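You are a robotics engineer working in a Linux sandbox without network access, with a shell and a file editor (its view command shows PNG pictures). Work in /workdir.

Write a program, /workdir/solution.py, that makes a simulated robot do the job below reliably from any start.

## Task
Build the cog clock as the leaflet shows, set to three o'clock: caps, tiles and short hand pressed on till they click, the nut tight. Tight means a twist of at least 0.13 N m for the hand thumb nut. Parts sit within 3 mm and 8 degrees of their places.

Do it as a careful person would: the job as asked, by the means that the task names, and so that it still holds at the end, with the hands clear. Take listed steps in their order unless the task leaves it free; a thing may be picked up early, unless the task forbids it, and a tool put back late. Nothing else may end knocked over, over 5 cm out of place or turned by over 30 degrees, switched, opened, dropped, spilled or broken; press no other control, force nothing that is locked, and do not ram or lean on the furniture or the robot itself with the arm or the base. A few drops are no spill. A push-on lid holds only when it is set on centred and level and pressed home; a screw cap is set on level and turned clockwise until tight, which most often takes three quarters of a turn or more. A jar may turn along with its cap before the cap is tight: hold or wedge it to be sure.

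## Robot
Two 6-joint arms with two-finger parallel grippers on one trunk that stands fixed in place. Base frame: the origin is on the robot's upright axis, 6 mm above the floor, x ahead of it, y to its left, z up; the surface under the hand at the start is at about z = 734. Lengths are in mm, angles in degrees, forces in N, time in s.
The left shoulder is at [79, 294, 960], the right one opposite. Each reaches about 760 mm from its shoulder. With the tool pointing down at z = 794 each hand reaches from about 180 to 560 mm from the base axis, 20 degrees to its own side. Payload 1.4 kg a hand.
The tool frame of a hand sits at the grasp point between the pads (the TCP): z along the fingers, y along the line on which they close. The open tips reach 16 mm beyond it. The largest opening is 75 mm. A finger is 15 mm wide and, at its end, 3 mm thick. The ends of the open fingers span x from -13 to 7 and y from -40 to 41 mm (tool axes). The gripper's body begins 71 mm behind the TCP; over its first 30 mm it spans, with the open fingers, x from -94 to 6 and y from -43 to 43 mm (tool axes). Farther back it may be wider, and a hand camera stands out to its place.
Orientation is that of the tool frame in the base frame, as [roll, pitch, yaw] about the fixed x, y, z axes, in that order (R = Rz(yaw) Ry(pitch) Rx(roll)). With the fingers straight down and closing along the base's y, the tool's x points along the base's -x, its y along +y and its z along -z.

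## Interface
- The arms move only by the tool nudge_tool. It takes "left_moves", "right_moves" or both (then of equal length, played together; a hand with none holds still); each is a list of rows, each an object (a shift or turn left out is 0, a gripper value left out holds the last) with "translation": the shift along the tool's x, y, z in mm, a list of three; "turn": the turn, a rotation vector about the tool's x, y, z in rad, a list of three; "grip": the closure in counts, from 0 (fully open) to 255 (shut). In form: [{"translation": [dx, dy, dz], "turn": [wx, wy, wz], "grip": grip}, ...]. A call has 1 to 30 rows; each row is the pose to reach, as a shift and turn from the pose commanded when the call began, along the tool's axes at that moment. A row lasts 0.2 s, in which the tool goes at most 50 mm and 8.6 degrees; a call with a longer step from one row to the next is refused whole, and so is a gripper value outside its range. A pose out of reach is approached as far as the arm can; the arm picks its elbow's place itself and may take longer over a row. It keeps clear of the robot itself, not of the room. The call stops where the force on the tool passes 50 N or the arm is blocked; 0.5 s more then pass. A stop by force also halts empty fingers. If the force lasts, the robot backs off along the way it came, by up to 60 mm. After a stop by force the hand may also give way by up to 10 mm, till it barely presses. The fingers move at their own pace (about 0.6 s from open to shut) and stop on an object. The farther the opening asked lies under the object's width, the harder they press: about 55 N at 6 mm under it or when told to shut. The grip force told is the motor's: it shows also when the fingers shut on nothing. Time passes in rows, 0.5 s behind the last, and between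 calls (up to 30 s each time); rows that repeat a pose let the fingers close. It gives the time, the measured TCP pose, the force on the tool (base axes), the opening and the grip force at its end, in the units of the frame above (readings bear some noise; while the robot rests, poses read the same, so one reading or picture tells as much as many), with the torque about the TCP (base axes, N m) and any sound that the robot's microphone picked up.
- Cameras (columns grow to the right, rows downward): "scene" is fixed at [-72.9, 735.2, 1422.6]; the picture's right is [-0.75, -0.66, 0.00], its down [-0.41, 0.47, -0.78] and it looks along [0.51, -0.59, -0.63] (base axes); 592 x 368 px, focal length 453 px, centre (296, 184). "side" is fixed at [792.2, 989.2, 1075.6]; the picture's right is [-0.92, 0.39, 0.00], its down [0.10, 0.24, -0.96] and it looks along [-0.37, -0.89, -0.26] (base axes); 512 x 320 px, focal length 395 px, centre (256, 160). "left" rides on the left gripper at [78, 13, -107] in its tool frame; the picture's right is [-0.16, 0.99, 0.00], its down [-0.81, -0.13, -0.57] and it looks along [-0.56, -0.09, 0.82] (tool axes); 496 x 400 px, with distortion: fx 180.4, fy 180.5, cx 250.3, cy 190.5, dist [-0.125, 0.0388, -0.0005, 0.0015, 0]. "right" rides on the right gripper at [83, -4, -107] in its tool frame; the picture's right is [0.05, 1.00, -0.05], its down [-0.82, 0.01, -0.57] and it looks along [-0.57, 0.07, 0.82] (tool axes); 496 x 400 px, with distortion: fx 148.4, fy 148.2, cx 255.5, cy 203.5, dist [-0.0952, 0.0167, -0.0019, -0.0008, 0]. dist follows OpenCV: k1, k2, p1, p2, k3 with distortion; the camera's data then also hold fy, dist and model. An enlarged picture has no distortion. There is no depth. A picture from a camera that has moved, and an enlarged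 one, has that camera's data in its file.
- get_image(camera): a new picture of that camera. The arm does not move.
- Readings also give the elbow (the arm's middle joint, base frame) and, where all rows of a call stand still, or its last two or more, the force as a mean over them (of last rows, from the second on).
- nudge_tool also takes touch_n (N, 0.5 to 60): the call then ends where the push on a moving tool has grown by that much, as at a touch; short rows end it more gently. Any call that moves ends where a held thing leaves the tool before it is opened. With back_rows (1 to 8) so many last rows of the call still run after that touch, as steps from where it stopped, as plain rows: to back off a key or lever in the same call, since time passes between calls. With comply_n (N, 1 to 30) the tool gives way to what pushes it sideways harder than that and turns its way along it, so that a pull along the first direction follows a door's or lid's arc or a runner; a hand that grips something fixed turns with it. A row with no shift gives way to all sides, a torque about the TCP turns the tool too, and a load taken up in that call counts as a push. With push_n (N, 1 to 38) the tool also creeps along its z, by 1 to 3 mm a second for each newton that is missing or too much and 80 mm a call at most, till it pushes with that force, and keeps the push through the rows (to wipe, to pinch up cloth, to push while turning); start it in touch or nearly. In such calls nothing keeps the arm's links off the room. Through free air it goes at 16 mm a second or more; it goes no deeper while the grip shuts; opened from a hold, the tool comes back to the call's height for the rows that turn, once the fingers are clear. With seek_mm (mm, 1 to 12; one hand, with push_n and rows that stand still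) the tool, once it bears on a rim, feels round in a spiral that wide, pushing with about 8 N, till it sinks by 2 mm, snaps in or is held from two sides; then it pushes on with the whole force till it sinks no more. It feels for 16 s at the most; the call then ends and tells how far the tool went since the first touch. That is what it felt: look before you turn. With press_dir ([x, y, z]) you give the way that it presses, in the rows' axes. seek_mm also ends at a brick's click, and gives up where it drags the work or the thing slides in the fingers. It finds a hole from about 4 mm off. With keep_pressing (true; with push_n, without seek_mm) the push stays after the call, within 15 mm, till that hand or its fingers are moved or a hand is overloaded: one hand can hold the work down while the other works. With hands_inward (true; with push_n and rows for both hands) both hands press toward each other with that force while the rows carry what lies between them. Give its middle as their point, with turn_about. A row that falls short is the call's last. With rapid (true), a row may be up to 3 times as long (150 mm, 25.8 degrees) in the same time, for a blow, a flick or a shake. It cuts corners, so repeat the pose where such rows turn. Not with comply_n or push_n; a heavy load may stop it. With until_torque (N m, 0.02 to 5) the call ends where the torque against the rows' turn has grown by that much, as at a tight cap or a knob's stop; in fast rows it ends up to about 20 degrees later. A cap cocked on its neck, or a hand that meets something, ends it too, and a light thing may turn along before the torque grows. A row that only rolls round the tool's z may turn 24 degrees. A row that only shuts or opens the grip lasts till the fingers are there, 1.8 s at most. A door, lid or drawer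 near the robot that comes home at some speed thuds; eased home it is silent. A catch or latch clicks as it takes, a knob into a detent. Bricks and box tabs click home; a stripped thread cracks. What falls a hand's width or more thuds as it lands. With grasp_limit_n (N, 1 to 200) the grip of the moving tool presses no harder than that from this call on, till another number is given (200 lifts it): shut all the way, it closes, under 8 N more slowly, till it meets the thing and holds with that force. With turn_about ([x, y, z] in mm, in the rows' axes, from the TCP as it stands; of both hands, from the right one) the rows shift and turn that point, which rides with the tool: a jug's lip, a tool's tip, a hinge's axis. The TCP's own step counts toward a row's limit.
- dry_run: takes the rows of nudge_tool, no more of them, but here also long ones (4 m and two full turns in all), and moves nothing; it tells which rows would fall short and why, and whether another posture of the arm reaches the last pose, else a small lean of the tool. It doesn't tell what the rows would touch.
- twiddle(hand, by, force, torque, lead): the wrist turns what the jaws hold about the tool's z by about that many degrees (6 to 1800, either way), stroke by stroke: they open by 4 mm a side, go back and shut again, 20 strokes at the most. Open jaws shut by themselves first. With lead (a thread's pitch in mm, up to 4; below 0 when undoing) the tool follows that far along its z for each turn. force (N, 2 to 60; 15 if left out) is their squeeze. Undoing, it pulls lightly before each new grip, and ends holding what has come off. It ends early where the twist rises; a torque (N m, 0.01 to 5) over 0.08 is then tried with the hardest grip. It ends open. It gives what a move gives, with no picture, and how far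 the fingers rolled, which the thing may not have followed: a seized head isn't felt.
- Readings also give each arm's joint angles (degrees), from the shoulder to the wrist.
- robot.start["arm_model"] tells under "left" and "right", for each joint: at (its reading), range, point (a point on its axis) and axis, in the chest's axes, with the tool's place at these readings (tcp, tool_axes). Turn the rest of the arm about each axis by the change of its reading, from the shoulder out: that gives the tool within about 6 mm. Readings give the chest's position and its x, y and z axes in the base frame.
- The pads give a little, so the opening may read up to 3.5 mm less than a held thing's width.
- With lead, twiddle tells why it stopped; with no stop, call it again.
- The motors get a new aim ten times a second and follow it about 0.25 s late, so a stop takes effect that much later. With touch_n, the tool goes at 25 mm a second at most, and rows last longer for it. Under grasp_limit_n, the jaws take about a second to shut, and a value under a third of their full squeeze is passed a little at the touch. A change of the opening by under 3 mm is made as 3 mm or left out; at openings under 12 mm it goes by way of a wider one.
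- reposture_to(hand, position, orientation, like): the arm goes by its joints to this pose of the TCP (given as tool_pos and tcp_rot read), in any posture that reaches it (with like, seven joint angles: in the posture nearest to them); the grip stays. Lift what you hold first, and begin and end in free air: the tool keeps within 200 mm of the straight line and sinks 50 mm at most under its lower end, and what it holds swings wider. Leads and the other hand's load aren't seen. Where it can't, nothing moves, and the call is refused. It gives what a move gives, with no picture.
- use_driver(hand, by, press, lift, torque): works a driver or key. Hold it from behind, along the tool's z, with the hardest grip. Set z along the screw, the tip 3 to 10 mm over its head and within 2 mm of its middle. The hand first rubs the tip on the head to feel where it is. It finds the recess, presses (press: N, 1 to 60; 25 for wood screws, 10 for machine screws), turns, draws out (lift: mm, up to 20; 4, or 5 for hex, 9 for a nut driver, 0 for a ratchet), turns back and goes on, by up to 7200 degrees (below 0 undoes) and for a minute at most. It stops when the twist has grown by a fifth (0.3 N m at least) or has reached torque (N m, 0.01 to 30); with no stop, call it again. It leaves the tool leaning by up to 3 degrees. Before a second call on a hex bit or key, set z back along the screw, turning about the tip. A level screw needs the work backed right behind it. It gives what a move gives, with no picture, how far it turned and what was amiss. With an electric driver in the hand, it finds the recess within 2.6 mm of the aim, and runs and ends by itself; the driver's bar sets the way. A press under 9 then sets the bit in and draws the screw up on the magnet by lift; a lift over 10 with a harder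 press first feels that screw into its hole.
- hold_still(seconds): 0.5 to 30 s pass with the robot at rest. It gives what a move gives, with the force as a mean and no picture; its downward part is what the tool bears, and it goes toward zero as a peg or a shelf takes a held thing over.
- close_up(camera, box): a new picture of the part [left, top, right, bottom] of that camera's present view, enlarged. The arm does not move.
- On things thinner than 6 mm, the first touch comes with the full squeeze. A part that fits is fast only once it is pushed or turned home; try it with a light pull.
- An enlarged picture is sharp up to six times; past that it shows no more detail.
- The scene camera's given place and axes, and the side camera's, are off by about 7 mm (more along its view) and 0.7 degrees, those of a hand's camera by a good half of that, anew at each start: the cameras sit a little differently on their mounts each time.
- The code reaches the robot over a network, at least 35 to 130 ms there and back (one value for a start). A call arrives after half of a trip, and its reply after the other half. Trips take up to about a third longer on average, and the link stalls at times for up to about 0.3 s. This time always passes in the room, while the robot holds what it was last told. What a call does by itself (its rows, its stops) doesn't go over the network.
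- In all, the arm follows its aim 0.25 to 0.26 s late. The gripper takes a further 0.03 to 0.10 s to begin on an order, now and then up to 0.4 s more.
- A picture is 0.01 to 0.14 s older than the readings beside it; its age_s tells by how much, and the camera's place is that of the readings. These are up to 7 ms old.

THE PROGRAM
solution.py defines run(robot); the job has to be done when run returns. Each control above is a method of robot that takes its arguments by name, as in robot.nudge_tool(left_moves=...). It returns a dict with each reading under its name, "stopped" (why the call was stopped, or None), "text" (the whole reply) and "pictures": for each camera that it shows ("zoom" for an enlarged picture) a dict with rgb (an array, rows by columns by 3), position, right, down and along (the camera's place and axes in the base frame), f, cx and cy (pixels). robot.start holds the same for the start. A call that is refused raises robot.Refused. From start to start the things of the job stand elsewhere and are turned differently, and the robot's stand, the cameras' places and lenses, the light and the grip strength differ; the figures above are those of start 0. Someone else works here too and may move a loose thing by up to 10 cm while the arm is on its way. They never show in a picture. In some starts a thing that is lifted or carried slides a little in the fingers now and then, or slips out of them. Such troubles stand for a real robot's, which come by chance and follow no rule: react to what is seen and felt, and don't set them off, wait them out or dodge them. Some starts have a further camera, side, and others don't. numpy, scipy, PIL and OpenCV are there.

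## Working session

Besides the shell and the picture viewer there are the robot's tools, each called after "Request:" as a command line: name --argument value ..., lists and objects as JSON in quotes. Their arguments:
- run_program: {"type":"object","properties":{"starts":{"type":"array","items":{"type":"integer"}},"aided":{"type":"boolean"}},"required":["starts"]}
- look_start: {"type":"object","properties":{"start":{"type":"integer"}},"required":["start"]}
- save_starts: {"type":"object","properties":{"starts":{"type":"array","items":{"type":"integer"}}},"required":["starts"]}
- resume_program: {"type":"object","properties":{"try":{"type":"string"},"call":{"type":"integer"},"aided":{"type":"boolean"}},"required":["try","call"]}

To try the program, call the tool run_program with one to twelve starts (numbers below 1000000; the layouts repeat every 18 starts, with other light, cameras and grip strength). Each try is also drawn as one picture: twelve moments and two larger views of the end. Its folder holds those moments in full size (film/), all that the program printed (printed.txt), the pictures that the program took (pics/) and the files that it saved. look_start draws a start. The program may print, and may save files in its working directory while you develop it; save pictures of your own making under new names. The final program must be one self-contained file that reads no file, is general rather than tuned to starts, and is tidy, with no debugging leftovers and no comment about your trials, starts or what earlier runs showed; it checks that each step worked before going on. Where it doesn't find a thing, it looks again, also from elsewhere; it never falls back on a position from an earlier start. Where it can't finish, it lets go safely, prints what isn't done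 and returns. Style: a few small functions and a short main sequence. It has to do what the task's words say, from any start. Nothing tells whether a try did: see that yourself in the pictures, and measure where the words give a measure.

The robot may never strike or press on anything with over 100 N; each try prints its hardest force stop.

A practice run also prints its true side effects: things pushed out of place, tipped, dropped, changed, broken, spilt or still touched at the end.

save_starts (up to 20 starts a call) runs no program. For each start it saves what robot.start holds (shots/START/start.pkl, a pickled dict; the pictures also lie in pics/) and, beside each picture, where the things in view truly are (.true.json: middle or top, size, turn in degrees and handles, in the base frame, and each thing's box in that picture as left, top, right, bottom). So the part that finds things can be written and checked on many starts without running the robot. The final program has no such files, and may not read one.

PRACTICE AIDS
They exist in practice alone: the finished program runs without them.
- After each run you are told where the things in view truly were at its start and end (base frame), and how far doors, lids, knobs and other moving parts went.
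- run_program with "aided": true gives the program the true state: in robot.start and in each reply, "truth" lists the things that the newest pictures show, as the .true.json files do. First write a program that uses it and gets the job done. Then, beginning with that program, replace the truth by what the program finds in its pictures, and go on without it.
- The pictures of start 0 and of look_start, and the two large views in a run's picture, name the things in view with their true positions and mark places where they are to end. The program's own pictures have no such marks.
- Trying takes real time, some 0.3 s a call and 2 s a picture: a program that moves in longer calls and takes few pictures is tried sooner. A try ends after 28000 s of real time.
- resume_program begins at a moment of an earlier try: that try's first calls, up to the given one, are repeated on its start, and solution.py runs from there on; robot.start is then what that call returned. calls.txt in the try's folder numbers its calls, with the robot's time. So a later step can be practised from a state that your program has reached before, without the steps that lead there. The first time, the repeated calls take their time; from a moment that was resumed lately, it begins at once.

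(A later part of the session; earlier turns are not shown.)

```bash
cd /workdir && cat src/d_view.py src/j_find.py; cat dev3.py; cat mk.sh; cat lg.sh
```

```text
# ---------------------------------------------------------------- matching shapes to a picture

SPINS = np.array([turn(by * Z) for by in range(0, 360, 2)])
COMPASS = circle(1, 12)[:6]


def camera_pose(picture):
    u, _, v = np.linalg.svd(np.column_stack([picture["right"], picture["down"], picture["along"]]))
    return at(picture["position"], u @ v)


def edge_features(image):
    """Four channels: the doubled direction of colour edges, and the direction in which it gets brighter."""
    image = cv2.GaussianBlur(image, (0, 0), .7)
    light = cv2.GaussianBlur(image.mean(2), (0, 0), 2)[..., None] + 15
    gx, gy = (cv2.Scharr(image, -1, *order) / (32 * light) for order in ((1, 0), (0, 1)))
    doubled = np.dstack([(gx * gx - gy * gy).sum(2), 2 * (gx * gy).sum(2)])
    rising = np.dstack([gx.mean(2), gy.mean(2)])
    floor = .03 ** 2 + .25 * cv2.dilate(norm(doubled), np.ones((5, 5)))
    return np.dstack([doubled / (norm(doubled) + floor)[..., None],
                      rising / np.sqrt(norm(rising) ** 2 + floor / 1.5)[..., None]])


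def edge_codes(normals, polarity):
    nx, ny = normals.T
    either = polarity == 0
    return np.c_[either * (nx * nx - ny * ny), either * 2 * nx * ny, polarity * nx, polarity * ny]


def sample(image, pixels):
    grid = pixels.reshape(len(pixels), -1, 2).astype(np.float32)
    values = cv2.remap(image, grid, None, cv2.INTER_LINEAR, borderMode=cv2.BORDER_REPLICATE)
    return values.reshape(pixels.shape[:-1] + image.shape[2:])


def balanced(support, normals):
    """The support for edge points, averaged so that it is high only if edges of every direction have some."""
    weights = (normals @ COMPASS.T) ** 4
    return ((support @ weights / (weights.sum(0) + 3)).min(-1) + support.mean(-1)) / 2


class View:
    """An enlarged picture, with the camera's pose and a mask of what is clear of the robot's fingers."""

    def __init__(self, picture, pose):
        self.image = picture["rgb"].astype(np.float32)
        self.smooth = cv2.GaussianBlur(self.image, (0, 0), .8)
        self.focal, self.centre = picture["f"], np.array([picture["cx"], picture["cy"]]) - .5
        self.pose = pose
        self.clear = np.pad(np.ones(np.subtract(self.image.shape[:2], 6), np.uint8), 3)
        self.cache = {}

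    def project(self, points):
        local = apply(inverse(self.pose), points)
        return local[..., :2] / np.maximum(local[..., 2:], 1) * self.focal + self.centre

    def rays(self, pixels):
        flat_rays = (np.asarray(pixels) - self.centre) / self.focal
        return np.concatenate([flat_rays, np.ones_like(flat_rays[..., :1])], -1) @ self.pose[:3, :3].T

    def on_level(self, pixels, height):
        rays, eye = self.rays(pixels), self.pose[:3, 3]
        return eye + rays * (height - eye[2]) / np.minimum(rays[..., 2:], -1e-3)

    def depth(self, point):
        return (point - self.pose[:3, 3]) @ self.pose[:3, 2]

    def cover(self, corners):
        hull = cv2.convexHull(np.clip(self.project(corners), -2e4, 2e4).astype(np.int32))
        cv2.fillConvexPoly(self.clear, hull, 0)
        self.cache = {}

    def features(self, shrink, blur):
        if (shrink, blur) not in self.cache:
            image, clear = (cv2.resize(layer, None, fx=1 / shrink, fy=1 / shrink, interpolation=cv2.INTER_AREA)
                            for layer in (self.image, self.clear))
            features = edge_features(image) * clear[..., None]
            self.cache[shrink, blur] = cv2.GaussianBlur(features, (0, 0), blur) if blur else features
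        return self.cache[shrink, blur]

    def edges(self, shape, pose, masked=True):
        """The shape's edge points in sight: place, pixel, normal in the picture and polarity."""
        rows = shape.visible(apply(inverse(pose), self.pose[:3, 3]))
        points = apply(pose, rows[:, :3])
        pixels = self.project(points)
        along = unit(self.project(apply(pose, rows[:, :3] + .01 * rows[:, 3:6])) - pixels)
        keep = sample(self.clear, pixels) > 0 if masked and len(rows) else slice(None)
        return points[keep], pixels[keep], (along[:, ::-1] * [1, -1])[keep], rows[keep, 13]

    def quality(self, shape, pose):
        """How well edges of all directions bear the pose out: about 0 by chance, 0.5 for a good match."""
        _, pixels, normals, polarity = self.edges(shape, pose)
        if len(pixels) < 12:
            return 0.
        shrink = int(np.clip(round(self.focal / self.depth(pose[:3, 3]) / 2.2), 1, 5))
        seen = sample(self.features(shrink, 0), (pixels + .5) / shrink - .5)
        in_sight = len(pixels) / len(self.edges(shape, pose, masked=False)[0])
        return balanced((seen * edge_codes(normals, polarity)).sum(1), normals) * min(in_sight / .55, 1)

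    def warmth(self, point):
        """The log of red over blue round about a point."""
        ring = np.vstack([circle(4, 12), circle(6, 12)]) @ self.pose[:3, :2].T
        return np.clip(np.median(np.log(sample(self.smooth, self.project(point + ring)) + 10) @ [1, 0, -1]), -.6, .9)

    def slide(self, shape, pose, reach, grain):
        """Slides the shape across the line of sight, up to reach mm in steps of grain mm: [(score, pose), ...]."""
        depth = self.depth(pose[:3, 3])
        shrink = max(1, round(grain * self.focal / depth))
        features = self.features(shrink, .8)
        _, pixels, normals, polarity = self.edges(shape, pose, masked=False)
        cells = np.round((pixels + .5) / shrink - .5).astype(int)
        room = int(reach * self.focal / depth / shrink) + 1
        keep = ((cells > -room) & (cells < np.add(features.shape[1::-1], room - 1))).all(1)
        if depth < 20 or not keep.any():
            return [(0., pose)]
        low, high = cells[keep].min(0), cells[keep].max(0) + 1
        (x, y), codes = (cells[keep] - low).T, edge_codes(normals, polarity)[keep]
        stamp = np.zeros((*(high - low)[::-1], 4), np.float32)
        np.add.at(stamp, (y, x), codes)
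        window = cv2.warpAffine(features, np.c_[np.eye(2), room - low], tuple(map(int, high - low + 2 * room)))
        sums = cv2.matchTemplate(window, stamp, cv2.TM_CCORR).T
        summits = sums == cv2.dilate(sums, np.ones((3, 3)))
        peaks = np.argwhere(summits)[np.argsort(-sums[summits])[:12]]
        scores = balanced((window[y + peaks[:, 1:], x + peaks[:, :1]] * codes).sum(2), normals[keep]) * keep.mean()
        steps = (peaks - room) * shrink * depth / self.focal @ self.pose[:3, :2].T
        return [(scores[best], shift(steps[best]) @ pose) for best in np.argsort(-scores)[:4]]

    def spin(self, shape, pose):
        """The pose, turned about the shape's own axis to where it matches best."""
        rows = shape.edges[shape.edges[:, 11] > .99]
        ends = [self.project(apply(pose, points @ SPINS[:, :3, :3].transpose(0, 2, 1)))
                for points in (rows[:, :3], rows[:, :3] + .01 * rows[:, 3:6])]
        normals = (unit(ends[1] - ends[0])[..., ::-1] * [1, -1]).reshape(-1, 2)
        shrink = max(1, round(.7 * self.focal / self.depth(pose[:3, 3])))
        seen = sample(self.features(shrink, .8), (ends[0] + .5) / shrink - .5)
        scores = (seen * edge_codes(normals, np.tile(rows[:, 13], len(SPINS))).reshape(seen.shape)).sum((1, 2))
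        return pose @ SPINS[scores.argmax()]

    def offsets(self, shape, pose, reach):
        """Distances (px) from the shape's edges to the picture's, their weights and their slopes by the pose."""
        points, pixels, normals, polarity = self.edges(shape, pose)
        if len(points) == 0:
            return np.zeros(0), np.zeros(0), np.zeros((0, 6))
        steps = np.arange(-reach - 1, reach + 1.01, .5)
        lines = pixels[:, None] + steps[:, None] * normals[:, None]
        along = normals[:, None, ::-1] * [1.2, -1.2]
        profile = sum(sample(self.smooth, lines + k * along) for k in (-1, 0, 1)) / 3
        change, steps = profile[:, 2:] - profile[:, :-2], steps[1:-1]
        strength = norm(change) / (profile.mean((1, 2))[:, None] + 20) * (change.sum(2) * polarity[:, None] >= 0)
        before, here, after = strength[:, :-2], strength[:, 1:-1], strength[:, 2:]
        merit = ((here > before) & (here >= after)) * np.sqrt(here) * np.exp(-(steps[1:-1] / reach) ** 2)
        best = np.arange(len(points)), merit.argmax(1)
        found = merit[best] > 0
        bend = np.minimum(before[best] - 2 * here[best] + after[best], -1e-9)
        offset = steps[1:-1][best[1]] + found * .25 * (before[best] - after[best]) / bend
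        weight = found * np.clip(here[best] / .1, 0, 1) / (1 + (2 * offset / reach) ** 2) ** 2
        local = apply(inverse(self.pose), points)
        slope = np.c_[normals, -(normals * local[:, :2]).sum(1) / local[:, 2]] * self.focal / local[:, 2:]
        slope = slope @ self.pose[:3, :3].T
        return offset, weight, np.c_[np.radians(np.cross(points - pose[:3, 3], slope)), slope]


def fit(views, shape, pose, doubt, reaches=(8, 5, 3, 2)):
    """Draws the shape onto the pictures' edges; doubt is how far off its tilt, turn and place may be."""
    expected, prior = pose, np.repeat(doubt, (2, 1, 3)) ** -2.
    for reach in reaches:
        for _ in range(5):
            offset, weight, slope = map(np.concatenate, zip(*(view.offsets(shape, pose, reach) for view in views)))
            weight = weight * 2 / reach ** 2
            back = np.r_[turn_of(expected @ inverse(pose)), expected[:3, 3] - pose[:3, 3]]
            step = np.linalg.solve(slope.T @ (slope * weight[:, None]) + np.diag(prior),
                                   slope.T @ (weight * offset) + prior * back)
            pose = at(pose[:3, 3] + step[3:], turn(step[:3]) @ pose)
            if np.all(abs(slope @ step) < reach / 15):
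                break
    return pose


def match(view, shape, guesses, reach, doubt=(8, 8, 10), grain=.8, tries=3):
    """The best fit near any of the guessed poses: (quality, pose)."""
    slid = sorted((hit for guess in guesses for hit in view.slide(shape, guess, reach, grain)), key=lambda hit: -hit[0])
    fitted = [fit([view], shape, pose, doubt) for _, pose in slid[:tries]]
    return max(((view.quality(shape, pose), pose) for pose in fitted), key=lambda hit: hit[0])


def fit_rim(view, pose, radius, span):
    """Moves a rough pose of the panel so that its brass rim lies on the ring that the picture shows."""
    a, radii = np.radians(np.arange(0, 360, 3)), radius + np.arange(-span, span, .7)
    pixels = view.project(apply(pose, radii[:, None] * np.c_[np.cos(a), np.sin(a), 0 * a][:, None]))
    colour = np.log(sample(view.smooth, pixels) + 10)
    rise = colour[:, 4:] - colour[:, :-4]
    brass = np.clip(rise[..., 0], 0, 1) * (rise[..., 0] - rise[..., 2]) * sample(view.clear, pixels[:, 2:-2])
    rows = np.flatnonzero(brass.max(1) > .03)
    if len(rows) < 20:
        return pose
    columns, a = brass[rows].argmax(1) + 2, a[rows]
    waves = np.c_[1 + 0 * a, np.cos(a), np.sin(a), np.cos(2 * a), np.sin(2 * a)]
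    draws = np.random.default_rng(0).integers(len(rows), size=(300, 6))
    ovals = (np.linalg.pinv(waves[draws]) @ radii[columns][draws][..., None])[..., 0]
    close = abs(ovals @ waves.T - radii[columns]) < 2
    rays, eye = view.rays(pixels[rows, columns][close[close.sum(1).argmax()]]), view.pose[:3, 3]

    def misfit(change):
        back = inverse(pose @ at(change[3:], turn(change[:3])))
        origin, directions = apply(back, eye), rays @ back[:3, :3].T
        hits = origin - directions * origin[2] / directions[:, 2:]
        return np.r_[norm(hits) - radius, change * np.repeat([.15, .02], 3)]

    change = least_squares(misfit, np.zeros(6), loss="soft_l1").x
    return pose @ at(change[3:], turn(change[:3]))



# ---------------------------------------------------------------- finding the parts

SURE = .32  # the least merit of a match that is believed


def attitudes(part, thorough):
    """Ways in which the part may lie; a cog's or a hand's turn about its own axis is found later."""
    spins = SPINS[::9] if part.kind == "tile" else SPINS[:1]
    if not thorough:
        return spins
    if part.hub:
        return [*spins] + [spin @ turn(by * X) for by in (11, 24) for spin in SPINS[::20]]
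    if part.kind == "tile":
        tips = [turn(by * axis) for axis in (X, Y) for by in (-90, -50, -25, 25, 50, 90)] + [turn(180 * X)]
    else:
        tips = [turn(by * X) for by in (30, 60, 90, 135, 180)[:3 if part.kind == "nut" else 5]]
    return [*spins] + [spin @ tip for tip in tips for spin in SPINS[::9]]


def rate(view, part, quality, pose):
    """A match, marked down where the colour is off or the part would not lie flat: (merit, pose, part)."""
    off_colour = max(abs(view.warmth(apply(pose, part.middle)) - part.warmth) - .3, 0)
    return quality - .6 * off_colour - .07 * (tilt(pose) > 6), pose, part


def recognise(view, part, spot, thorough):
    guesses = [at(spot, attitude) @ shift(-part.middle) for attitude in attitudes(part, thorough)]
    if part.hub:
        hubs = [match(view, part.hub, [guess], 30, (1, 1, 6), tries=1 if thorough else 2)[1] for guess in guesses]
        guesses = [view.spin(part.shape, hub) for hub in hubs]
    doubt, tries = ((8, 8, 10), 6) if thorough else ((.7, 8, 10), 1 if part.hub else 3)
    return rate(view, part, *match(view, part.shape, guesses, 2 if part.hub else 22, doubt, .7, tries))


def identify(view, bench, spot, thorough, expected=()):
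    """Takes note of the loose part that lies at a point, unless a better match for it is known elsewhere."""
    loose = sorted((part for part in bench.parts[::-1] if not part.done), key=lambda part: -part.trust)
    loose = {part.name.split(" at ")[0]: part for part in loose}.values()
    eye = view.pose[:3, 3]
    taken = [apply(part.pose, part.middle) - eye for part in bench.parts if part.pose is not None]

    def free(hit):
        ray = unit(apply(hit[1], hit[2].middle) - eye)
        return all(norm(np.cross(ray, place)) > 11 for place in taken)

    def best_of(hits):
        return max(filter(free, hits), key=lambda hit: hit[0] + .12 * bool(hit[2].hub), default=(0, None, None))

    hits = [*expected] + [recognise(view, part, spot, False) for part in loose]
    merit, _, likeliest = best_of(hits)
    hits += [recognise(view, part, spot, True) for part in loose
             if merit < .5 and (thorough and part.pose is None or part is likeliest and merit > .2)]
    merit, pose, part = best_of(hits)
    if merit > SURE and merit + len(expected) > part.trust:
        part.pose, part.trust = pose, merit + len(expected)


def busy_spots(view, centre, radius):
    """Pixels where edges of many directions meet, unlike wood grain and straight borders; the nearest first."""
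    steps = np.arange(-radius, radius)
    places = centre + steps[:, None, None] * X + steps[:, None] * Y
    pixels = view.project(places)
    colour = cv2.GaussianBlur(np.log(sample(view.image, pixels) + 20), (0, 0), 1)
    slopes = np.gradient(colour, axis=0) + 1j * np.gradient(colour, axis=1)
    doubled = (slopes ** 2).sum(2) * cv2.erode(sample(view.clear, pixels), np.ones((9, 9)))
    doubled = np.dstack([doubled.real, doubled.imag]) / (abs(doubled)[..., None] + .1 ** 2)
    business = cv2.GaussianBlur(norm(doubled), (0, 0), 7) - norm(cv2.GaussianBlur(doubled, (0, 0), 7))
    peaks = (business == cv2.dilate(business, np.ones((31, 31)))) & (business > .05) & (norm(places - centre) < radius)
    return pixels[peaks][np.argsort(norm(places[peaks] - centre))]


def find_mat(views, bench):
    """Sets the mat's edges by the lighter border that runs along them."""
    for side, axis in np.ndindex(2, 2):
        outward = np.arange(*((280, 440), (122, 200))[axis])
        local = ((2 * side - 1) * outward[:, None] * (X, Y)[axis]
                 + np.linspace(-1, 1, 70)[:, None, None] * (130 * Y, 330 * X)[axis])
        points, rise = apply(bench.mat_pose, local), np.zeros(len(outward) - 4)
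        for view in views:
            pixels = view.project(points)
            light = np.log(sample(view.smooth, pixels).mean(2) + 10)
            seen = sample(view.clear, pixels).all(1) & (norm(points - view.pose[:3, 3]) < 450).all(1)
            rise += np.clip(light[seen, 4:] - light[seen, :-4], -.15, .15).sum(0)
        first = (rise >= rise.max() / 2).argmax()
        bench.mat[side, axis] = (2 * side - 1) * (outward[first + rise[first:first + 7].argmax()] + 2 + MAT_BORDER)


def scan(arms, centre, wanted, effort):
    """Looks down on a stretch of the bench for the wanted parts; with more effort, from a less usual side."""
    arm = min(arms, key=lambda arm: norm(centre - arm.linkage.points[0]))
    bench, poses = arm.bench, arm.viewpoints(centre, 290)
    if len(poses) == 0:
        return []
    arm.travel(poses[min(25 * (effort // 2), len(poses) - 1)], jaws=0)
    wide = arm.look(centre, 200)
    for pixel in busy_spots(wide, centre + 5 * Z, 160):
        spot, above = (wide.on_level(pixel, pose[2, 3] + 5) for pose in (bench.mat_pose, bench.panel))
        on_panel = norm(above - bench.panel[:3, 3]) < PANEL_RADIUS
        spot, (x, y) = above if on_panel else spot, abs(bench.local(spot))
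        known = [wide.project(apply(part.pose, part.points)) for part in bench.parts
                 if part.pose is not None and not part.done]
        if all(part.pose is not None for part in wanted):
            break
        if on_panel and all(part.last_seen is None for part in wanted):
            continue
        if x < 520 and y < 230 + 20 * effort and all(norm(pixels - pixel).min() > 7 for pixels in known):
            identify(arm.look(spot, 75), bench, spot, effort > 0)
    return [wide]


def stretches(bench):
    """The middles of stretches that cover the bench, in a line from its right to its left."""
    return apply(bench.mat_pose, [(x, y * (-1) ** column * (1 if x else 1.4), 0)
                                  for column, x in enumerate((330, 170, 0, -170, -330)) for y in (-115, 115)])


def survey(arms, bench):
    find_mat([view for centre in stretches(bench) for view in scan(arms, centre, bench.parts, 0)], bench)


def search(arms, part):
    """Looks for a part where it was last seen, and then everywhere."""
    bench, centres = arms[0].bench, list(stretches(arms[0].bench))
    if part.last_seen is not None:
        near = np.r_[part.last_seen[:2], bench.mat_pose[2, 3]]
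        centres = sorted([near] + centres, key=lambda centre: norm(centre - near))
    for effort, centre in itertools.product((1, 2), centres):
        scan(arms, centre, [part], effort)
        if part.pose is not None:
            return
    raise Setback(f"the {part.name} is nowhere to be seen")


# ---- development harness (not part of the final file): logs to log.txt, pictures to D.pkl (stream), states to S.pkl
import pickle,time,traceback,os,builtins,sys,functools
cv2.setNumThreads(1)
np.set_printoptions(suppress=True,linewidth=170,precision=1)
START=int(os.getcwd().split('start')[-1]); _LOGF=open('log.txt','w',buffering=1); _DF=open('D.pkl','wb'); _SF=open('S.pkl','wb')
T0=time.time(); G=dict(n=0,t=0,pic=-1,rt=0.,arms=[],q=0)
def print(*a): builtins.print('%4.0f c%d p%d'%(G['t'],G['n'],G['pic']),*a,file=_LOGF)
def pv(T): return np.r_[T[:3,3],turn_of(T)]
def extra(t): return ' | '.join(l for l in t.split('\n') if l and not l.startswith(('left_','right_','chest','time','left joints','right joints','stops so far')) and 'joints allow' not in l)
class Counting:
    def __init__(s,r): s._r=r; s.start=r.start; s.Refused=r.Refused
    def __getattr__(s,n):
        f=getattr(s._r,n)
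        def g(**k):
            t=time.time()
            if t-T0>M.get('LIMIT',3600): raise TimeoutError
            try: r=f(**k)
            finally: G['n']+=1; G['rt']+=time.time()-t
            G['t']=r.get('time') or G['t']; e=extra(r['text'])
            if e and (n!='close_up' or 'heard' in e): print('   !',n,e[:200])
            return r
        return g
def wrap(owner,name):
    def deco(after):
        f=owner[name] if isinstance(owner,dict) else getattr(owner,name)
        def g(*a,**k): return after(f,*a,**k)
        owner.__setitem__(name,g) if isinstance(owner,dict) else setattr(owner,name,g)
    return deco
M=globals()
@wrap(Arm,'__init__')
def _(f,s,*a): f(s,*a); G['arms'].append(s)
@wrap(Arm,'look')
def _(f,s,centre,radius):
    v=f(s,centre,radius); G['pic']+=1
    pickle.dump(dict(tag=sys._getframe(2).f_code.co_name,side=s.side,rgb=v.image.astype(np.uint8),f=v.focal,cx=v.centre[0]+.5,cy=v.centre[1]+.5,pose=v.pose,clear=np.packbits(v.clear),centre=np.array(centre),radius=radius,t=G['t'],tool=s.pose,opening=s.opening,hold=s.hold,part=s.part and s.part.name,panel=s.bench.panel,scale=s.bench.scale,n=G['n'],done=[p.done for p in s.bench.parts]),_DF); _DF.flush()
    return v
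@wrap(M,'match')
def _(f,*a,**k): r=f(*a,**k); G['q']=r[0]; G['P']=r[1]; G.setdefault('qs',[]).append(r); return r
def snap(tag):
    arms=G['arms']; b=arms[0].bench
    pickle.dump(dict(tag=tag,n=G['n'],pic=G['pic'],bench={k:v for k,v in vars(b).items() if k not in('parts','shape')},arms=[{**{k:v for k,v in vars(a).items() if k in('offsets','mount','bracket','order','jaws','order_known','parked','hold','clicked')},'part':a.part and b.parts.index(a.part)} for a in arms],parts=[(p.pose,p.trust,p.last_seen,p.done) for p in b.parts]),_SF); _SF.flush()
def where(p): b=G['arms'][0].bench; return '%s z%+.1f tilt %.0f'%(p.pose[:2,3].round(),apply(p.pose,p.points)[:,2].min()-b.mat_pose[2,3],tilt(p.pose))
@wrap(M,'calibrate')
def _(f,arms,b): f(arms,b); print('calibrated',pv(b.panel),'%.3f'%b.scale,*[a.offsets for a in arms]); snap('survey')
@wrap(M,'survey')
def _(f,arms,b): f(arms,b); print('surveyed',b.mat.ravel(),'missing',[p.name for p in b.parts if p.pose is None])
@wrap(M,'search')
def _(f,arms,p): print(' search',p.name,p.last_seen); f(arms,p)
@wrap(M,'rate')
def _(f,*a): r=f(*a); G.setdefault('hits',[]).append(r); return r
@wrap(M,'identify')
def _(f,v,b,spot,*a,**k):
    old=[p.pose for p in b.parts]; f(v,b,spot,*a,**k); G['qs']=[]
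    top=' '.join('%s %.2f'%(h[2].name,h[0]) for h in sorted(G['hits'],key=lambda h:-h[0])[:2])
    new=[p for p,o in zip(b.parts,old) if p.pose is not o]
    print('  id' if new else '  no',*[p.name+' '+where(p) for p in new] or [spot.round()],'(',top,')'); G['hits']=[]
@wrap(M,'build_in')
def _(f,arms,p): p.done or (snap(p.name),print('PART',p.name)); return f(arms,p)
@wrap(M,'choose_grip')
def _(f,arms,p,d):
    a,g,direct=r=f(arms,p,d); T=p.pose@g; print(' plan',a.side,'lean %.0f/%.0f j4 %.0f'%(180-tilt(g),180-tilt(T),a.linkage.angles(T)[2]),'direct' if direct else 'STAGED','cost %.1f'%trouble(a,p,p.pose,g[None])[0]); return r
@wrap(Arm,'creep')
def _(f,s,P):
    e=lambda:apply(s.pose,16*Z)-apply(P,16*Z); e0=e(); n=G['n']; f(s,P); 'p0' in G or print('  creep',e0,G['n']-n,e(),'F',s.force)
@wrap(M,'sight_held')
def _(f,a):
    h=a.hold; G['qs']=[]
    try: return f(a)
    finally:
        d=np.r_[a.hold[:3,3]-h[:3,3],turn_of(a.hold@inverse(h))]; G['qh']=G['qs'][0][0] if G['qs'] else 0
        if sys._getframe(2).f_code.co_name=='pick' or abs(d).max()>1.5 or G['qh']<.2: print('  held',*['%.2f'%q for q,_ in G['qs']],'vis %.1f'%G.get('vis',1),'open',a.opening,d)
@wrap(M,'track_panel')
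def _(f,a,*v):
    old=a.bench.panel
    try: G['pan']=f(a,*v); return G['pan']
    finally:
        d=pv(inverse(old)@a.bench.panel)[[0,1,5]]
        if G['q']<.28 or abs(d).max()>4: print('  panel %.2f'%G['q'],d)
@wrap(M,'sight_seat')
def _(f,a,seat): r=f(a,seat); print('  seat %.2f %.2f'%(G['qh'],G['q']),pv(inverse(r[0])@a.pose@a.hold),'F',a.force); return r
@wrap(M,'choose_seat')
def _(f,a): r=f(a); print('  seatcost %.1f j4 %.0f'%(r[1],a.linkage.angles(a.bench.panel@r[0]@inverse(a.hold))[2])); return r
@wrap(M,'set_down')
def _(f,arms,a): p=a.part; f(arms,a); print(' set down',p.name,p.last_seen)
@wrap(M,'press')
def _(f,a,h): G['F']=[]; f(a,h); print('  press',G.pop('F')[:-1],'clicked' if a.clicked else 'NO CLICK')
@wrap(Bench,'unhidden')
def _(f,*a): r=f(*a); G['vis']=r[1]; return r
@wrap(M,'sight_seated')
def _(f,a,p,P):
    q,e=f(a,p,P)
    try: return q,e
    finally: print('  confirm %.2f'%q,e[:3,3],'tilt %.0f'%tilt(e),'' if p.round else 'yaw %.1f'%turn_of(e)[2])
@wrap(M,'tighten')
def _(f,arms,p): snap('tighten'); G['p0']=arms[0].bench.panel; f(arms,p); t=100*np.array(G['tw']); print('TIGHT',len(t),'base %.0f sd %.1f'%(np.median(t),t[:50].std()),*np.round(t[-12:]-np.median(t)).astype(int),'panel',pv(inverse(G['p0'])@arms[0].bench.panel)[[0,1,5]])
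@wrap(M,'turn_nut')
def _(f,a,s,tw):
    G['tw']=tw; n=len(tw); r=f(a,s,tw); print('  stroke',np.round(100*np.array(tw[n:])),pv(inverse(G['p0'])@a.bench.panel)[[0,1,5]]); return r
@wrap(Arm,'play')
def _(f,s,poses,*a,**k):
    f(s,poses,*a,**k)
    if 'F' in G: G['F'].append(round(norm(s.force)))
_run=run
def run(robot):
    t=time.time()
    try: (M.get('main') or _run)(Counting(robot))
    except Exception: print(traceback.format_exc()[-1200:])
    b=G['arms'][0].bench; snap('end')
    print('END real %.0f s, in calls %.0f, cpu %.0f'%(time.time()-t,G['rt'],time.process_time()),'rss',__import__('resource').getrusage(0).ru_maxrss//1000,'panel moved',pv(inverse(b.mat_pose)@b.panel)[[0,1,5]])
def stream(path):
    with open(path,'rb') as f:
        while f.peek(1): yield pickle.load(f)
def restore(robot,run,tag):
    S=[s for s in stream(f'/workdir/runs/{run:03d}_start{START}/S.pkl') if s['tag']==tag][0]; now=robot.start; robot.start=pickle.load(open(f'/workdir/shots/{START}/start.pkl','rb'))
    b=Bench(); arms=[Arm(robot,s,b) for s in ('left','right')]; arms[0].partner,arms[1].partner=arms[::-1]
    b.set_out(S['bench']['panel'],S['bench']['scale']); vars(b).update(S['bench'])
    for a,x in zip(arms,S['arms']): a.note(now); vars(a).update(x); a.part=None if x['part'] is None else b.parts[x['part']]
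    for p,x in zip(b.parts,S['parts']): p.pose,p.trust,p.last_seen,p.done=x
    G['n']=S['n']; return arms,b
def peek(robot,cam,centre,radius,name):
    c=robot.start['pictures'].get(cam)
    if c is None: return
    l=apply(inverse(camera_pose(c)),centre); u=l[:2]/l[2]*c['f']+[c['cx'],c['cy']]; r=radius/l[2]*c['f']*np.array([1,.7])
    cv2.imwrite(name,robot.close_up(camera=cam,box=np.r_[u-r,u+r].round().tolist())['pictures']['zoom']['rgb'][...,::-1])
#!/bin/bash
cd /workdir; cat src/*.py dev3.py "$@" > solution.py
python - <<'P'
import ast,builtins,symtable,glob
src=''.join(open(f).read() for f in sorted(glob.glob('/workdir/src/*.py'))); ast.parse(open('/workdir/solution.py').read())
top=symtable.symtable(src,'s','exec'); known={s.get_name() for s in top.get_symbols() if s.is_assigned() or s.is_imported()}|set(dir(builtins))
def walk(t):
    for s in t.get_symbols():
        if s.is_global() and s.get_name() not in known: print('UNDEFINED',s.get_name(),'in',t.get_name())
        if t.get_type()=='function' and s.is_local() and not s.is_referenced() and s.get_name() not in('_','self','.0') and src.count(s.get_name())<2: print('unused',s.get_name(),t.get_name())
    for c in t.get_children(): walk(c)
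walk(top)
for i,l in enumerate(src.split('\n')):
    if len(l)>120: print('LONG',i+1,l[:60])
print(src.count('\n'),'lines')
P
#!/bin/bash
# lg.sh run [width] [max lines] : anomalies only
for d in /workdir/runs/$(printf %03d $1)_start*; do echo "== ${d##*_}"; grep -E "Trying|Not done|No click|NO CLICK|search|TIGHT|END|Error|withdraw|missing \['|   ! " $d/log.txt | grep -v "heard: snap$" | cut -c1-${2:-150} | awk -v m=${3:-8} '{a[NR]=$0} END{for(i=1;i<=NR;i++) if(i<=m-2||i>NR-2) print a[i]; else if(i==m-1) print "   ... " NR-m " more"}'; done
```

```bash
cd /workdir && for s in 8 10 11 14 2; do echo "== $s"; awk '/PART nut/{f=1} f' runs/023_start$s/log.txt | cut -c1-150 | awk '{a[NR]=$0} END{for(i=1;i<=NR;i++) if(i>NR-26) print a[i]}'; done
```

```text
== 8
 803 c577 p279   creep [-1.4 -0.4  2.3] 3 [ 0.9 -0.2 -0.3] F [0.8 0.2 0.2]
 806 c580 p280   held 0.45 vis 1.0 open 15.2 [-0.6  0.1 -0.5 -0.1  0.1  0. ]
 806 c580 p280   seatcost inf j4 14
 813 c584 p280  set down nut [400.7 -36.7 749.9]
 813 c584 p280  plan left lean 15/15 j4 77 direct cost 0.2
 823 c587 p281   id nut [403. -37.] z+0.5 tilt 0 ( nut 0.57 nut 0.56 )
 826 c589 p281   creep [-1.2  0.3  1.7] 1 [-0.8  0.2 -0.3] F [-1.2  1.3  2.6]
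 828 c592 p282   held 0.48 vis 1.0 open 14.8 [-0.2 -0.1 -0.3 -0.  -0.   0. ]
 828 c592 p282   seatcost 0.2 j4 55
 831 c595 p284   seat 0.32 0.40 [-0.5  3.4 16.6  0.6  0.2  0.9] F [ 1.8 -0.2  2. ]
 835 c598 p286   seat 0.41 0.41 [-0.  -0.3  4.   0.   0.1  0.4] F [ 5.6 -2.8  7.4]
 838 c602 p288   confirm 0.48 [0.5 0.7 3.8] tilt 0 
 858 c615 p290   stroke [11.  8.  9. 11.] [-0.9  0.9  0.1]
 872 c624 p291   stroke [ 7.  6.  6. 10.] [-0.4  0.2  0.2]
 887 c635 p292   stroke [ 7.  6.  9. 10.] [-0.9  0.1  0.5]
 902 c646 p293   stroke [ 8. 11. 15. 12.] [-1.   0.3  0.3]
 917 c657 p294   stroke [11.  7. 11. 17.] [-2.4 -0.7  0.5]
 932 c668 p295   stroke [10. 12. 12. 16.] [-3.7 -1.2  0.5]
 949 c682 p296   stroke [24. 10. 12.  8. 11. 18. 21.] [-4.7 -0.9  0.3]
 966 c696 p297   stroke [14. 13. 17. 19. 14. 15. 17.] [-5.8 -1.3  0.3]
 978 c704 p298   stroke [ 8.  8. 15. 15.] [-7.5 -2.6  0.3]
 988 c716 p299   stroke [35. 28. 14. 35. 44.] [-7.9 -2.8  0.4]
 991 c719 p300   panel 0.19 [0.9 3.4 0.7]
 991 c720 p301   confirm 0.36 [ 0.  -0.1  1.7] tilt 0 
 991 c720 p301 TIGHT 48 base 12 sd 7.9 2 4 6 -3 -3 4 4 24 17 2 23 33 panel [-7.   0.6  1.1]
 997 c721 p301 END real 1663 s, in calls 1348, cpu 151 rss 191 panel moved [-6.7  2.5  0.8]
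== 10
 825 c570 p254   creep [-1.8 -0.   1.8] 1 [-0.5  0.2 -0.5] F [-5.6 -0.5  2. ]
 827 c573 p255   held 0.41 0.40 vis 1.0 open 14.6 [ 0.4 -0.1  0.1  0.1 -0.1  0. ]
 827 c573 p255   seatcost 0.1 j4 63
 831 c576 p257   seat 0.40 0.42 [-2.5  3.6 16.4 -0.1  0.4  0.8] F [-2.2 -1.4  1.3]
 835 c579 p259   seat 0.46 0.42 [ 0.7  0.2  3.9 -0.2 -0.1  0.1] F [0.2 0.5 3.4]
 839 c583 p261   confirm 0.42 [ 0.2 -0.5  3. ] tilt 0 
 860 c596 p263   stroke [10.  6.  5.  8.] [-1.  -2.   0.3]
 876 c607 p264   stroke [ 7. 13. 10.  6.] [-1.2 -0.8  0.6]
 876 c608 p265   panel 0.21 [-3.9 -1.5  9.9]
 892 c617 p265   stroke [3. 6. 5. 7.] [-5.1 -2.3 10.5]
 892 c618 p266   panel 0.20 [-0.5  0.4  0.2]
 908 c628 p266   stroke [6. 9. 8. 7.] [-5.7 -2.  10.8]
 908 c629 p267   panel 0.21 [ -3.4  -4.  -13.8]
 924 c637 p267   stroke [10.  8.  5.  5.] [-8.3 -6.5 -3. ]
 924 c638 p268   panel 0.20 [ 0.3 -1.2 -0.4]
 941 c648 p268   stroke [1. 9. 6. 6.] [-8.  -7.8 -3.4]
 941 c649 p269   panel 0.20 [-1.4  1.9 -0.1]
 952 c659 p269   stroke [ 4.  8. 35. 32.] [-9.3 -5.8 -3.5]
 955 c662 p270   panel 0.17 [0. 0. 0.]
 955 c662 p270 Trying again: the panel is not to be made out.
 965 c665 p271   panel 0.16 [0. 0. 0.]
 965 c665 p271 Trying again: the panel is not to be made out.
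 968 c667 p272   panel 0.18 [0. 0. 0.]
 968 c667 p272 Trying again: the panel is not to be made out.
 968 c667 p272 Not done: the nut could not be screwed down. The nut is not tight; still to be put on: nothing.
 974 c668 p272 END real 1551 s, in calls 1265, cpu 126 rss 190 panel moved [-12.6  -3.9  -4.2]
== 11
 761 c543 p238  plan left lean 15/15 j4 75 direct cost 0.2
 771 c546 p239   id nut [433. -18.] z+0.0 tilt 0 ( nut 0.56 nut 0.56 )
 774 c548 p239   creep [-0.8 -0.2  2.2] 1 [-0.5  0.2 -0.8] F [-0.5  0.4  1.4]
 776 c551 p240   held 0.48 vis 1.0 open 15.5 [ 0.8 -0.   0.5  0.2 -0.   0. ]
 776 c551 p240   seatcost 0.4 j4 50
 780 c554 p242   panel 0.46 [ 0.2 -5.6 -0.2]
 780 c554 p242   seat 0.40 0.46 [ 6.1  1.6 11.5  0.9  0.4 -1. ] F [ 1.4 -1.7  2.3]
 785 c557 p244   seat 0.38 0.44 [-1.8  1.3  7.3  0.  -0.7 -0.4] F [ 5.4 -1.2  7.8]
 789 c560 p246   seat 0.40 0.43 [ 2.6 -1.8  7.3 -0.1 -0.6 -0.3] F [-5.6  2.   5.7]
 793 c563 p248   seat 0.40 0.45 [ 0.2  0.1  4.   0.1 -0.1 -0.1] F [ 8.5 -1.9  7.2]
 796 c567 p250   confirm 0.45 [0.4 0.6 4.5] tilt 0 
 815 c580 p252   stroke [10.  8.  6.  7.] [ 0.4  0.2 -0. ]
 830 c591 p253   stroke [12. 12. 17. 18.] [1.6 1.6 0.7]
 844 c602 p254   stroke [ 8. 10.  9.  6.] [-1.8 -0.2 -0.2]
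 858 c613 p255   stroke [12.  8.  9. 12.] [-1.6  2.1 -0.1]
 873 c624 p256   stroke [ 9. 10.  9.  8.] [-2.9 -0.6  0.6]
 882 c634 p257   stroke [16. 39. 86.] [-2.6  0.3  1. ]
 884 c637 p258   panel 0.19 [-0.2  0.4  1. ]
 884 c638 p259   confirm 0.38 [0.7 0.6 3.5] tilt 1 
 884 c638 p259 Trying again: the nut binds before it is down.
 890 c640 p260   panel 0.16 [0. 0. 0.]
 890 c640 p260 Trying again: the panel is not to be made out.
 893 c642 p261   panel 0.15 [0. 0. 0.]
 893 c642 p261 Trying again: the panel is not to be made out.
 893 c642 p261 Not done: the nut could not be screwed down. The nut is not tight; still to be put on: nothing.
 899 c643 p261 END real 1394 s, in calls 1120, cpu 118 rss 191 panel moved [-5.3 -5.8  2. ]
== 14
 882 c632 p288   stroke [7. 6. 5. 7.] [-1.5  3.3  0. ]
 897 c643 p289   stroke [ 9.  9. 11. 14.] [-1.2  2.3  0.2]
 912 c654 p290   stroke [5. 5. 4. 9.] [-2.2  2.   0.1]
 919 c662 p291   stroke [77.] [-1.6  1.7 -0. ]
 922 c666 p293   confirm 0.43 [-0.   0.8  4. ] tilt 0 
 922 c666 p293 Trying again: the nut binds before it is down.
 940 c677 p295   stroke [6. 7. 8. 7.] [-2.8  4.4 -3.2]
 954 c687 p296   stroke [ 8.  3.  7. 11.] [-2.4  3.1 -3.1]
 968 c698 p297   stroke [11. 13.  9. 16.] [-2.6  3.1 -3.1]
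 983 c709 p298   stroke [ 9.  7. 11. 10.] [-2.8  2.8 -3.1]
 991 c717 p299   stroke [72.] [-2.9  2.4 -3. ]
 993 c720 p300   panel 0.40 [ 1.3 -1.  -4.2]
 993 c721 p301   confirm 0.44 [0.4 0.2 2.7] tilt 0 
 993 c721 p301 Trying again: the nut binds before it is down.
1012 c734 p303   stroke [12.  8.  4. 10.] [-2.6  3.9 -7.1]
1027 c745 p304   stroke [10.  4. 11. 11.] [-2.1  1.8 -7.1]
1042 c756 p305   stroke [10.  4. 11. 15.] [-2.7  1.3 -6.9]
1056 c767 p306   stroke [ 9.  6.  9. 11.] [-2.9  0.6 -7.1]
1071 c778 p307   stroke [ 8.  9. 13. 17.] [-2.9  0.5 -7.2]
1086 c789 p308   stroke [18. 16. 18. 22.] [-3.3  1.2 -7.5]
1103 c803 p309   stroke [4. 1. 6. 7. 3. 8. 9.] [-3.7  0.7 -7.3]
1110 c811 p310   stroke [74.] [-4.3  0.3 -7.7]
1113 c814 p311   panel 0.43 [ -0.7   0.8 -13.4]
1113 c815 p312   confirm 0.44 [-0.1  0.2  1.5] tilt 0 
1113 c815 p312 TIGHT 33 base 9 sd 12.0 8 7 9 13 -5 -9 -3 -2 -6 -1 0 65 panel [ -5.    1.2 -21.1]
1119 c816 p312 END real 1796 s, in calls 1474, cpu 150 rss 190 panel moved [ -3.5   0.6 -21.3]
== 2
 756 c565 p254   stroke [9. 9. 9.] [ 0.8 -0.6  0. ]
 769 c575 p255   stroke [15. 16. 15.] [ 1.3 -0.3  0.6]
 781 c585 p256   stroke [15. 22. 23.] [ 0.7 -0.3  0.6]
 794 c595 p257   stroke [13. 17. 23.] [-0.1 -1.   0.1]
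 806 c605 p258   stroke [11. 11. 21.] [-0.4 -2.2 -0.5]
 819 c615 p259   stroke [12. 10. 12.] [-0.8 -3.6 -0.6]
 826 c624 p260   stroke [37. 52.] [-0.8 -4.1 -0.3]
 828 c627 p261   panel 0.38 [-1.5 -3.1 -5.3]
 828 c628 p262   confirm 0.46 [-0.3 -0.1  3. ] tilt 0 
 828 c628 p262 Trying again: the nut binds before it is down.
 844 c638 p264   stroke [14. 13.  9.] [-0.3 -6.6 -5.6]
 857 c648 p265   stroke [11.  8. 13.] [-0.2 -7.3 -5.2]
 869 c658 p266   stroke [ 7. 13. 12.] [-0.7 -8.3 -5.2]
 881 c668 p267   stroke [13. 10. 17.] [-0.2 -9.  -4.9]
 894 c678 p268   stroke [10.  8. 13.] [ -0.3 -10.2  -5. ]
 906 c688 p269   stroke [ 9. 10. 17.] [ -1.3 -11.4  -4.9]
 918 c698 p270   stroke [10. 13. 11.] [ -1.9 -12.7  -5. ]
 931 c708 p271   stroke [10. 11. 15.] [ -2.2 -12.8  -4.9]
 943 c718 p272   stroke [10.  7.  3.] [ -2.2 -15.1  -4.8]
 955 c727 p273   stroke [ 8.  7. 14.] [ -2.9 -15.1  -4.9]
 969 c740 p274   stroke [19. 21. 20. 20. 16. 17.] [ -2.9 -15.2  -4.5]
 979 c747 p275   stroke [ 9. 12. 11.] [ -3.3 -17.7  -4.7]
 987 c756 p276   stroke [29. 45.] [ -3.4 -17.3  -4.8]
 989 c760 p278   confirm 0.44 [-0.1 -0.1  1. ] tilt 1 
 989 c760 p278 TIGHT 42 base 12 sd 6.8 2 7 9 8 9 5 5 -2 0 0 18 33 panel [ -4.3 -18.1  -6.6]
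 994 c761 p278 END real 1737 s, in calls 1446, cpu 123 rss 191 panel moved [ -4.5 -17.8  -6.3]
```

```bash
cd /workdir && ls runs/023_start10 | head -20; grep -n "" runs/023_start10/calls.txt | sed -n '596,612p' | cut -c1-200; cat sh.py; python sh.py 23 10 263 264 265 267
```

```text
D.pkl
S.pkl
calls.txt
film
film.png
log.txt
pics
printed.txt
solution.py
596:596 860.2 s nudge_tool
597:597 860.3 s close_up
598:598 861.3 s nudge_tool
599:599 862.1 s nudge_tool
600:600 863.0 s nudge_tool
601:601 863.8 s nudge_tool
602:602 865.0 s nudge_tool
603:603 866.4 s nudge_tool
604:604 867.7 s nudge_tool
605:605 869.1 s nudge_tool
606:606 870.5 s nudge_tool
607:607 875.8 s nudge_tool
608:608 876.0 s close_up
609:609 878.0 s nudge_tool
610:610 878.8 s nudge_tool
611:611 879.6 s nudge_tool
612:612 880.8 s nudge_tool
from lib import *
import sys
I=[int(a) for a in sys.argv[3:]]
mont([draw(view_of(d),[],text=f"{i} {d['tag']} t{d['t']:.0f}") for i,d in zip(I,pics(int(sys.argv[1]),sys.argv[2],I))],'v/a.png',4,.7 if len(I)>2 else 1)
```

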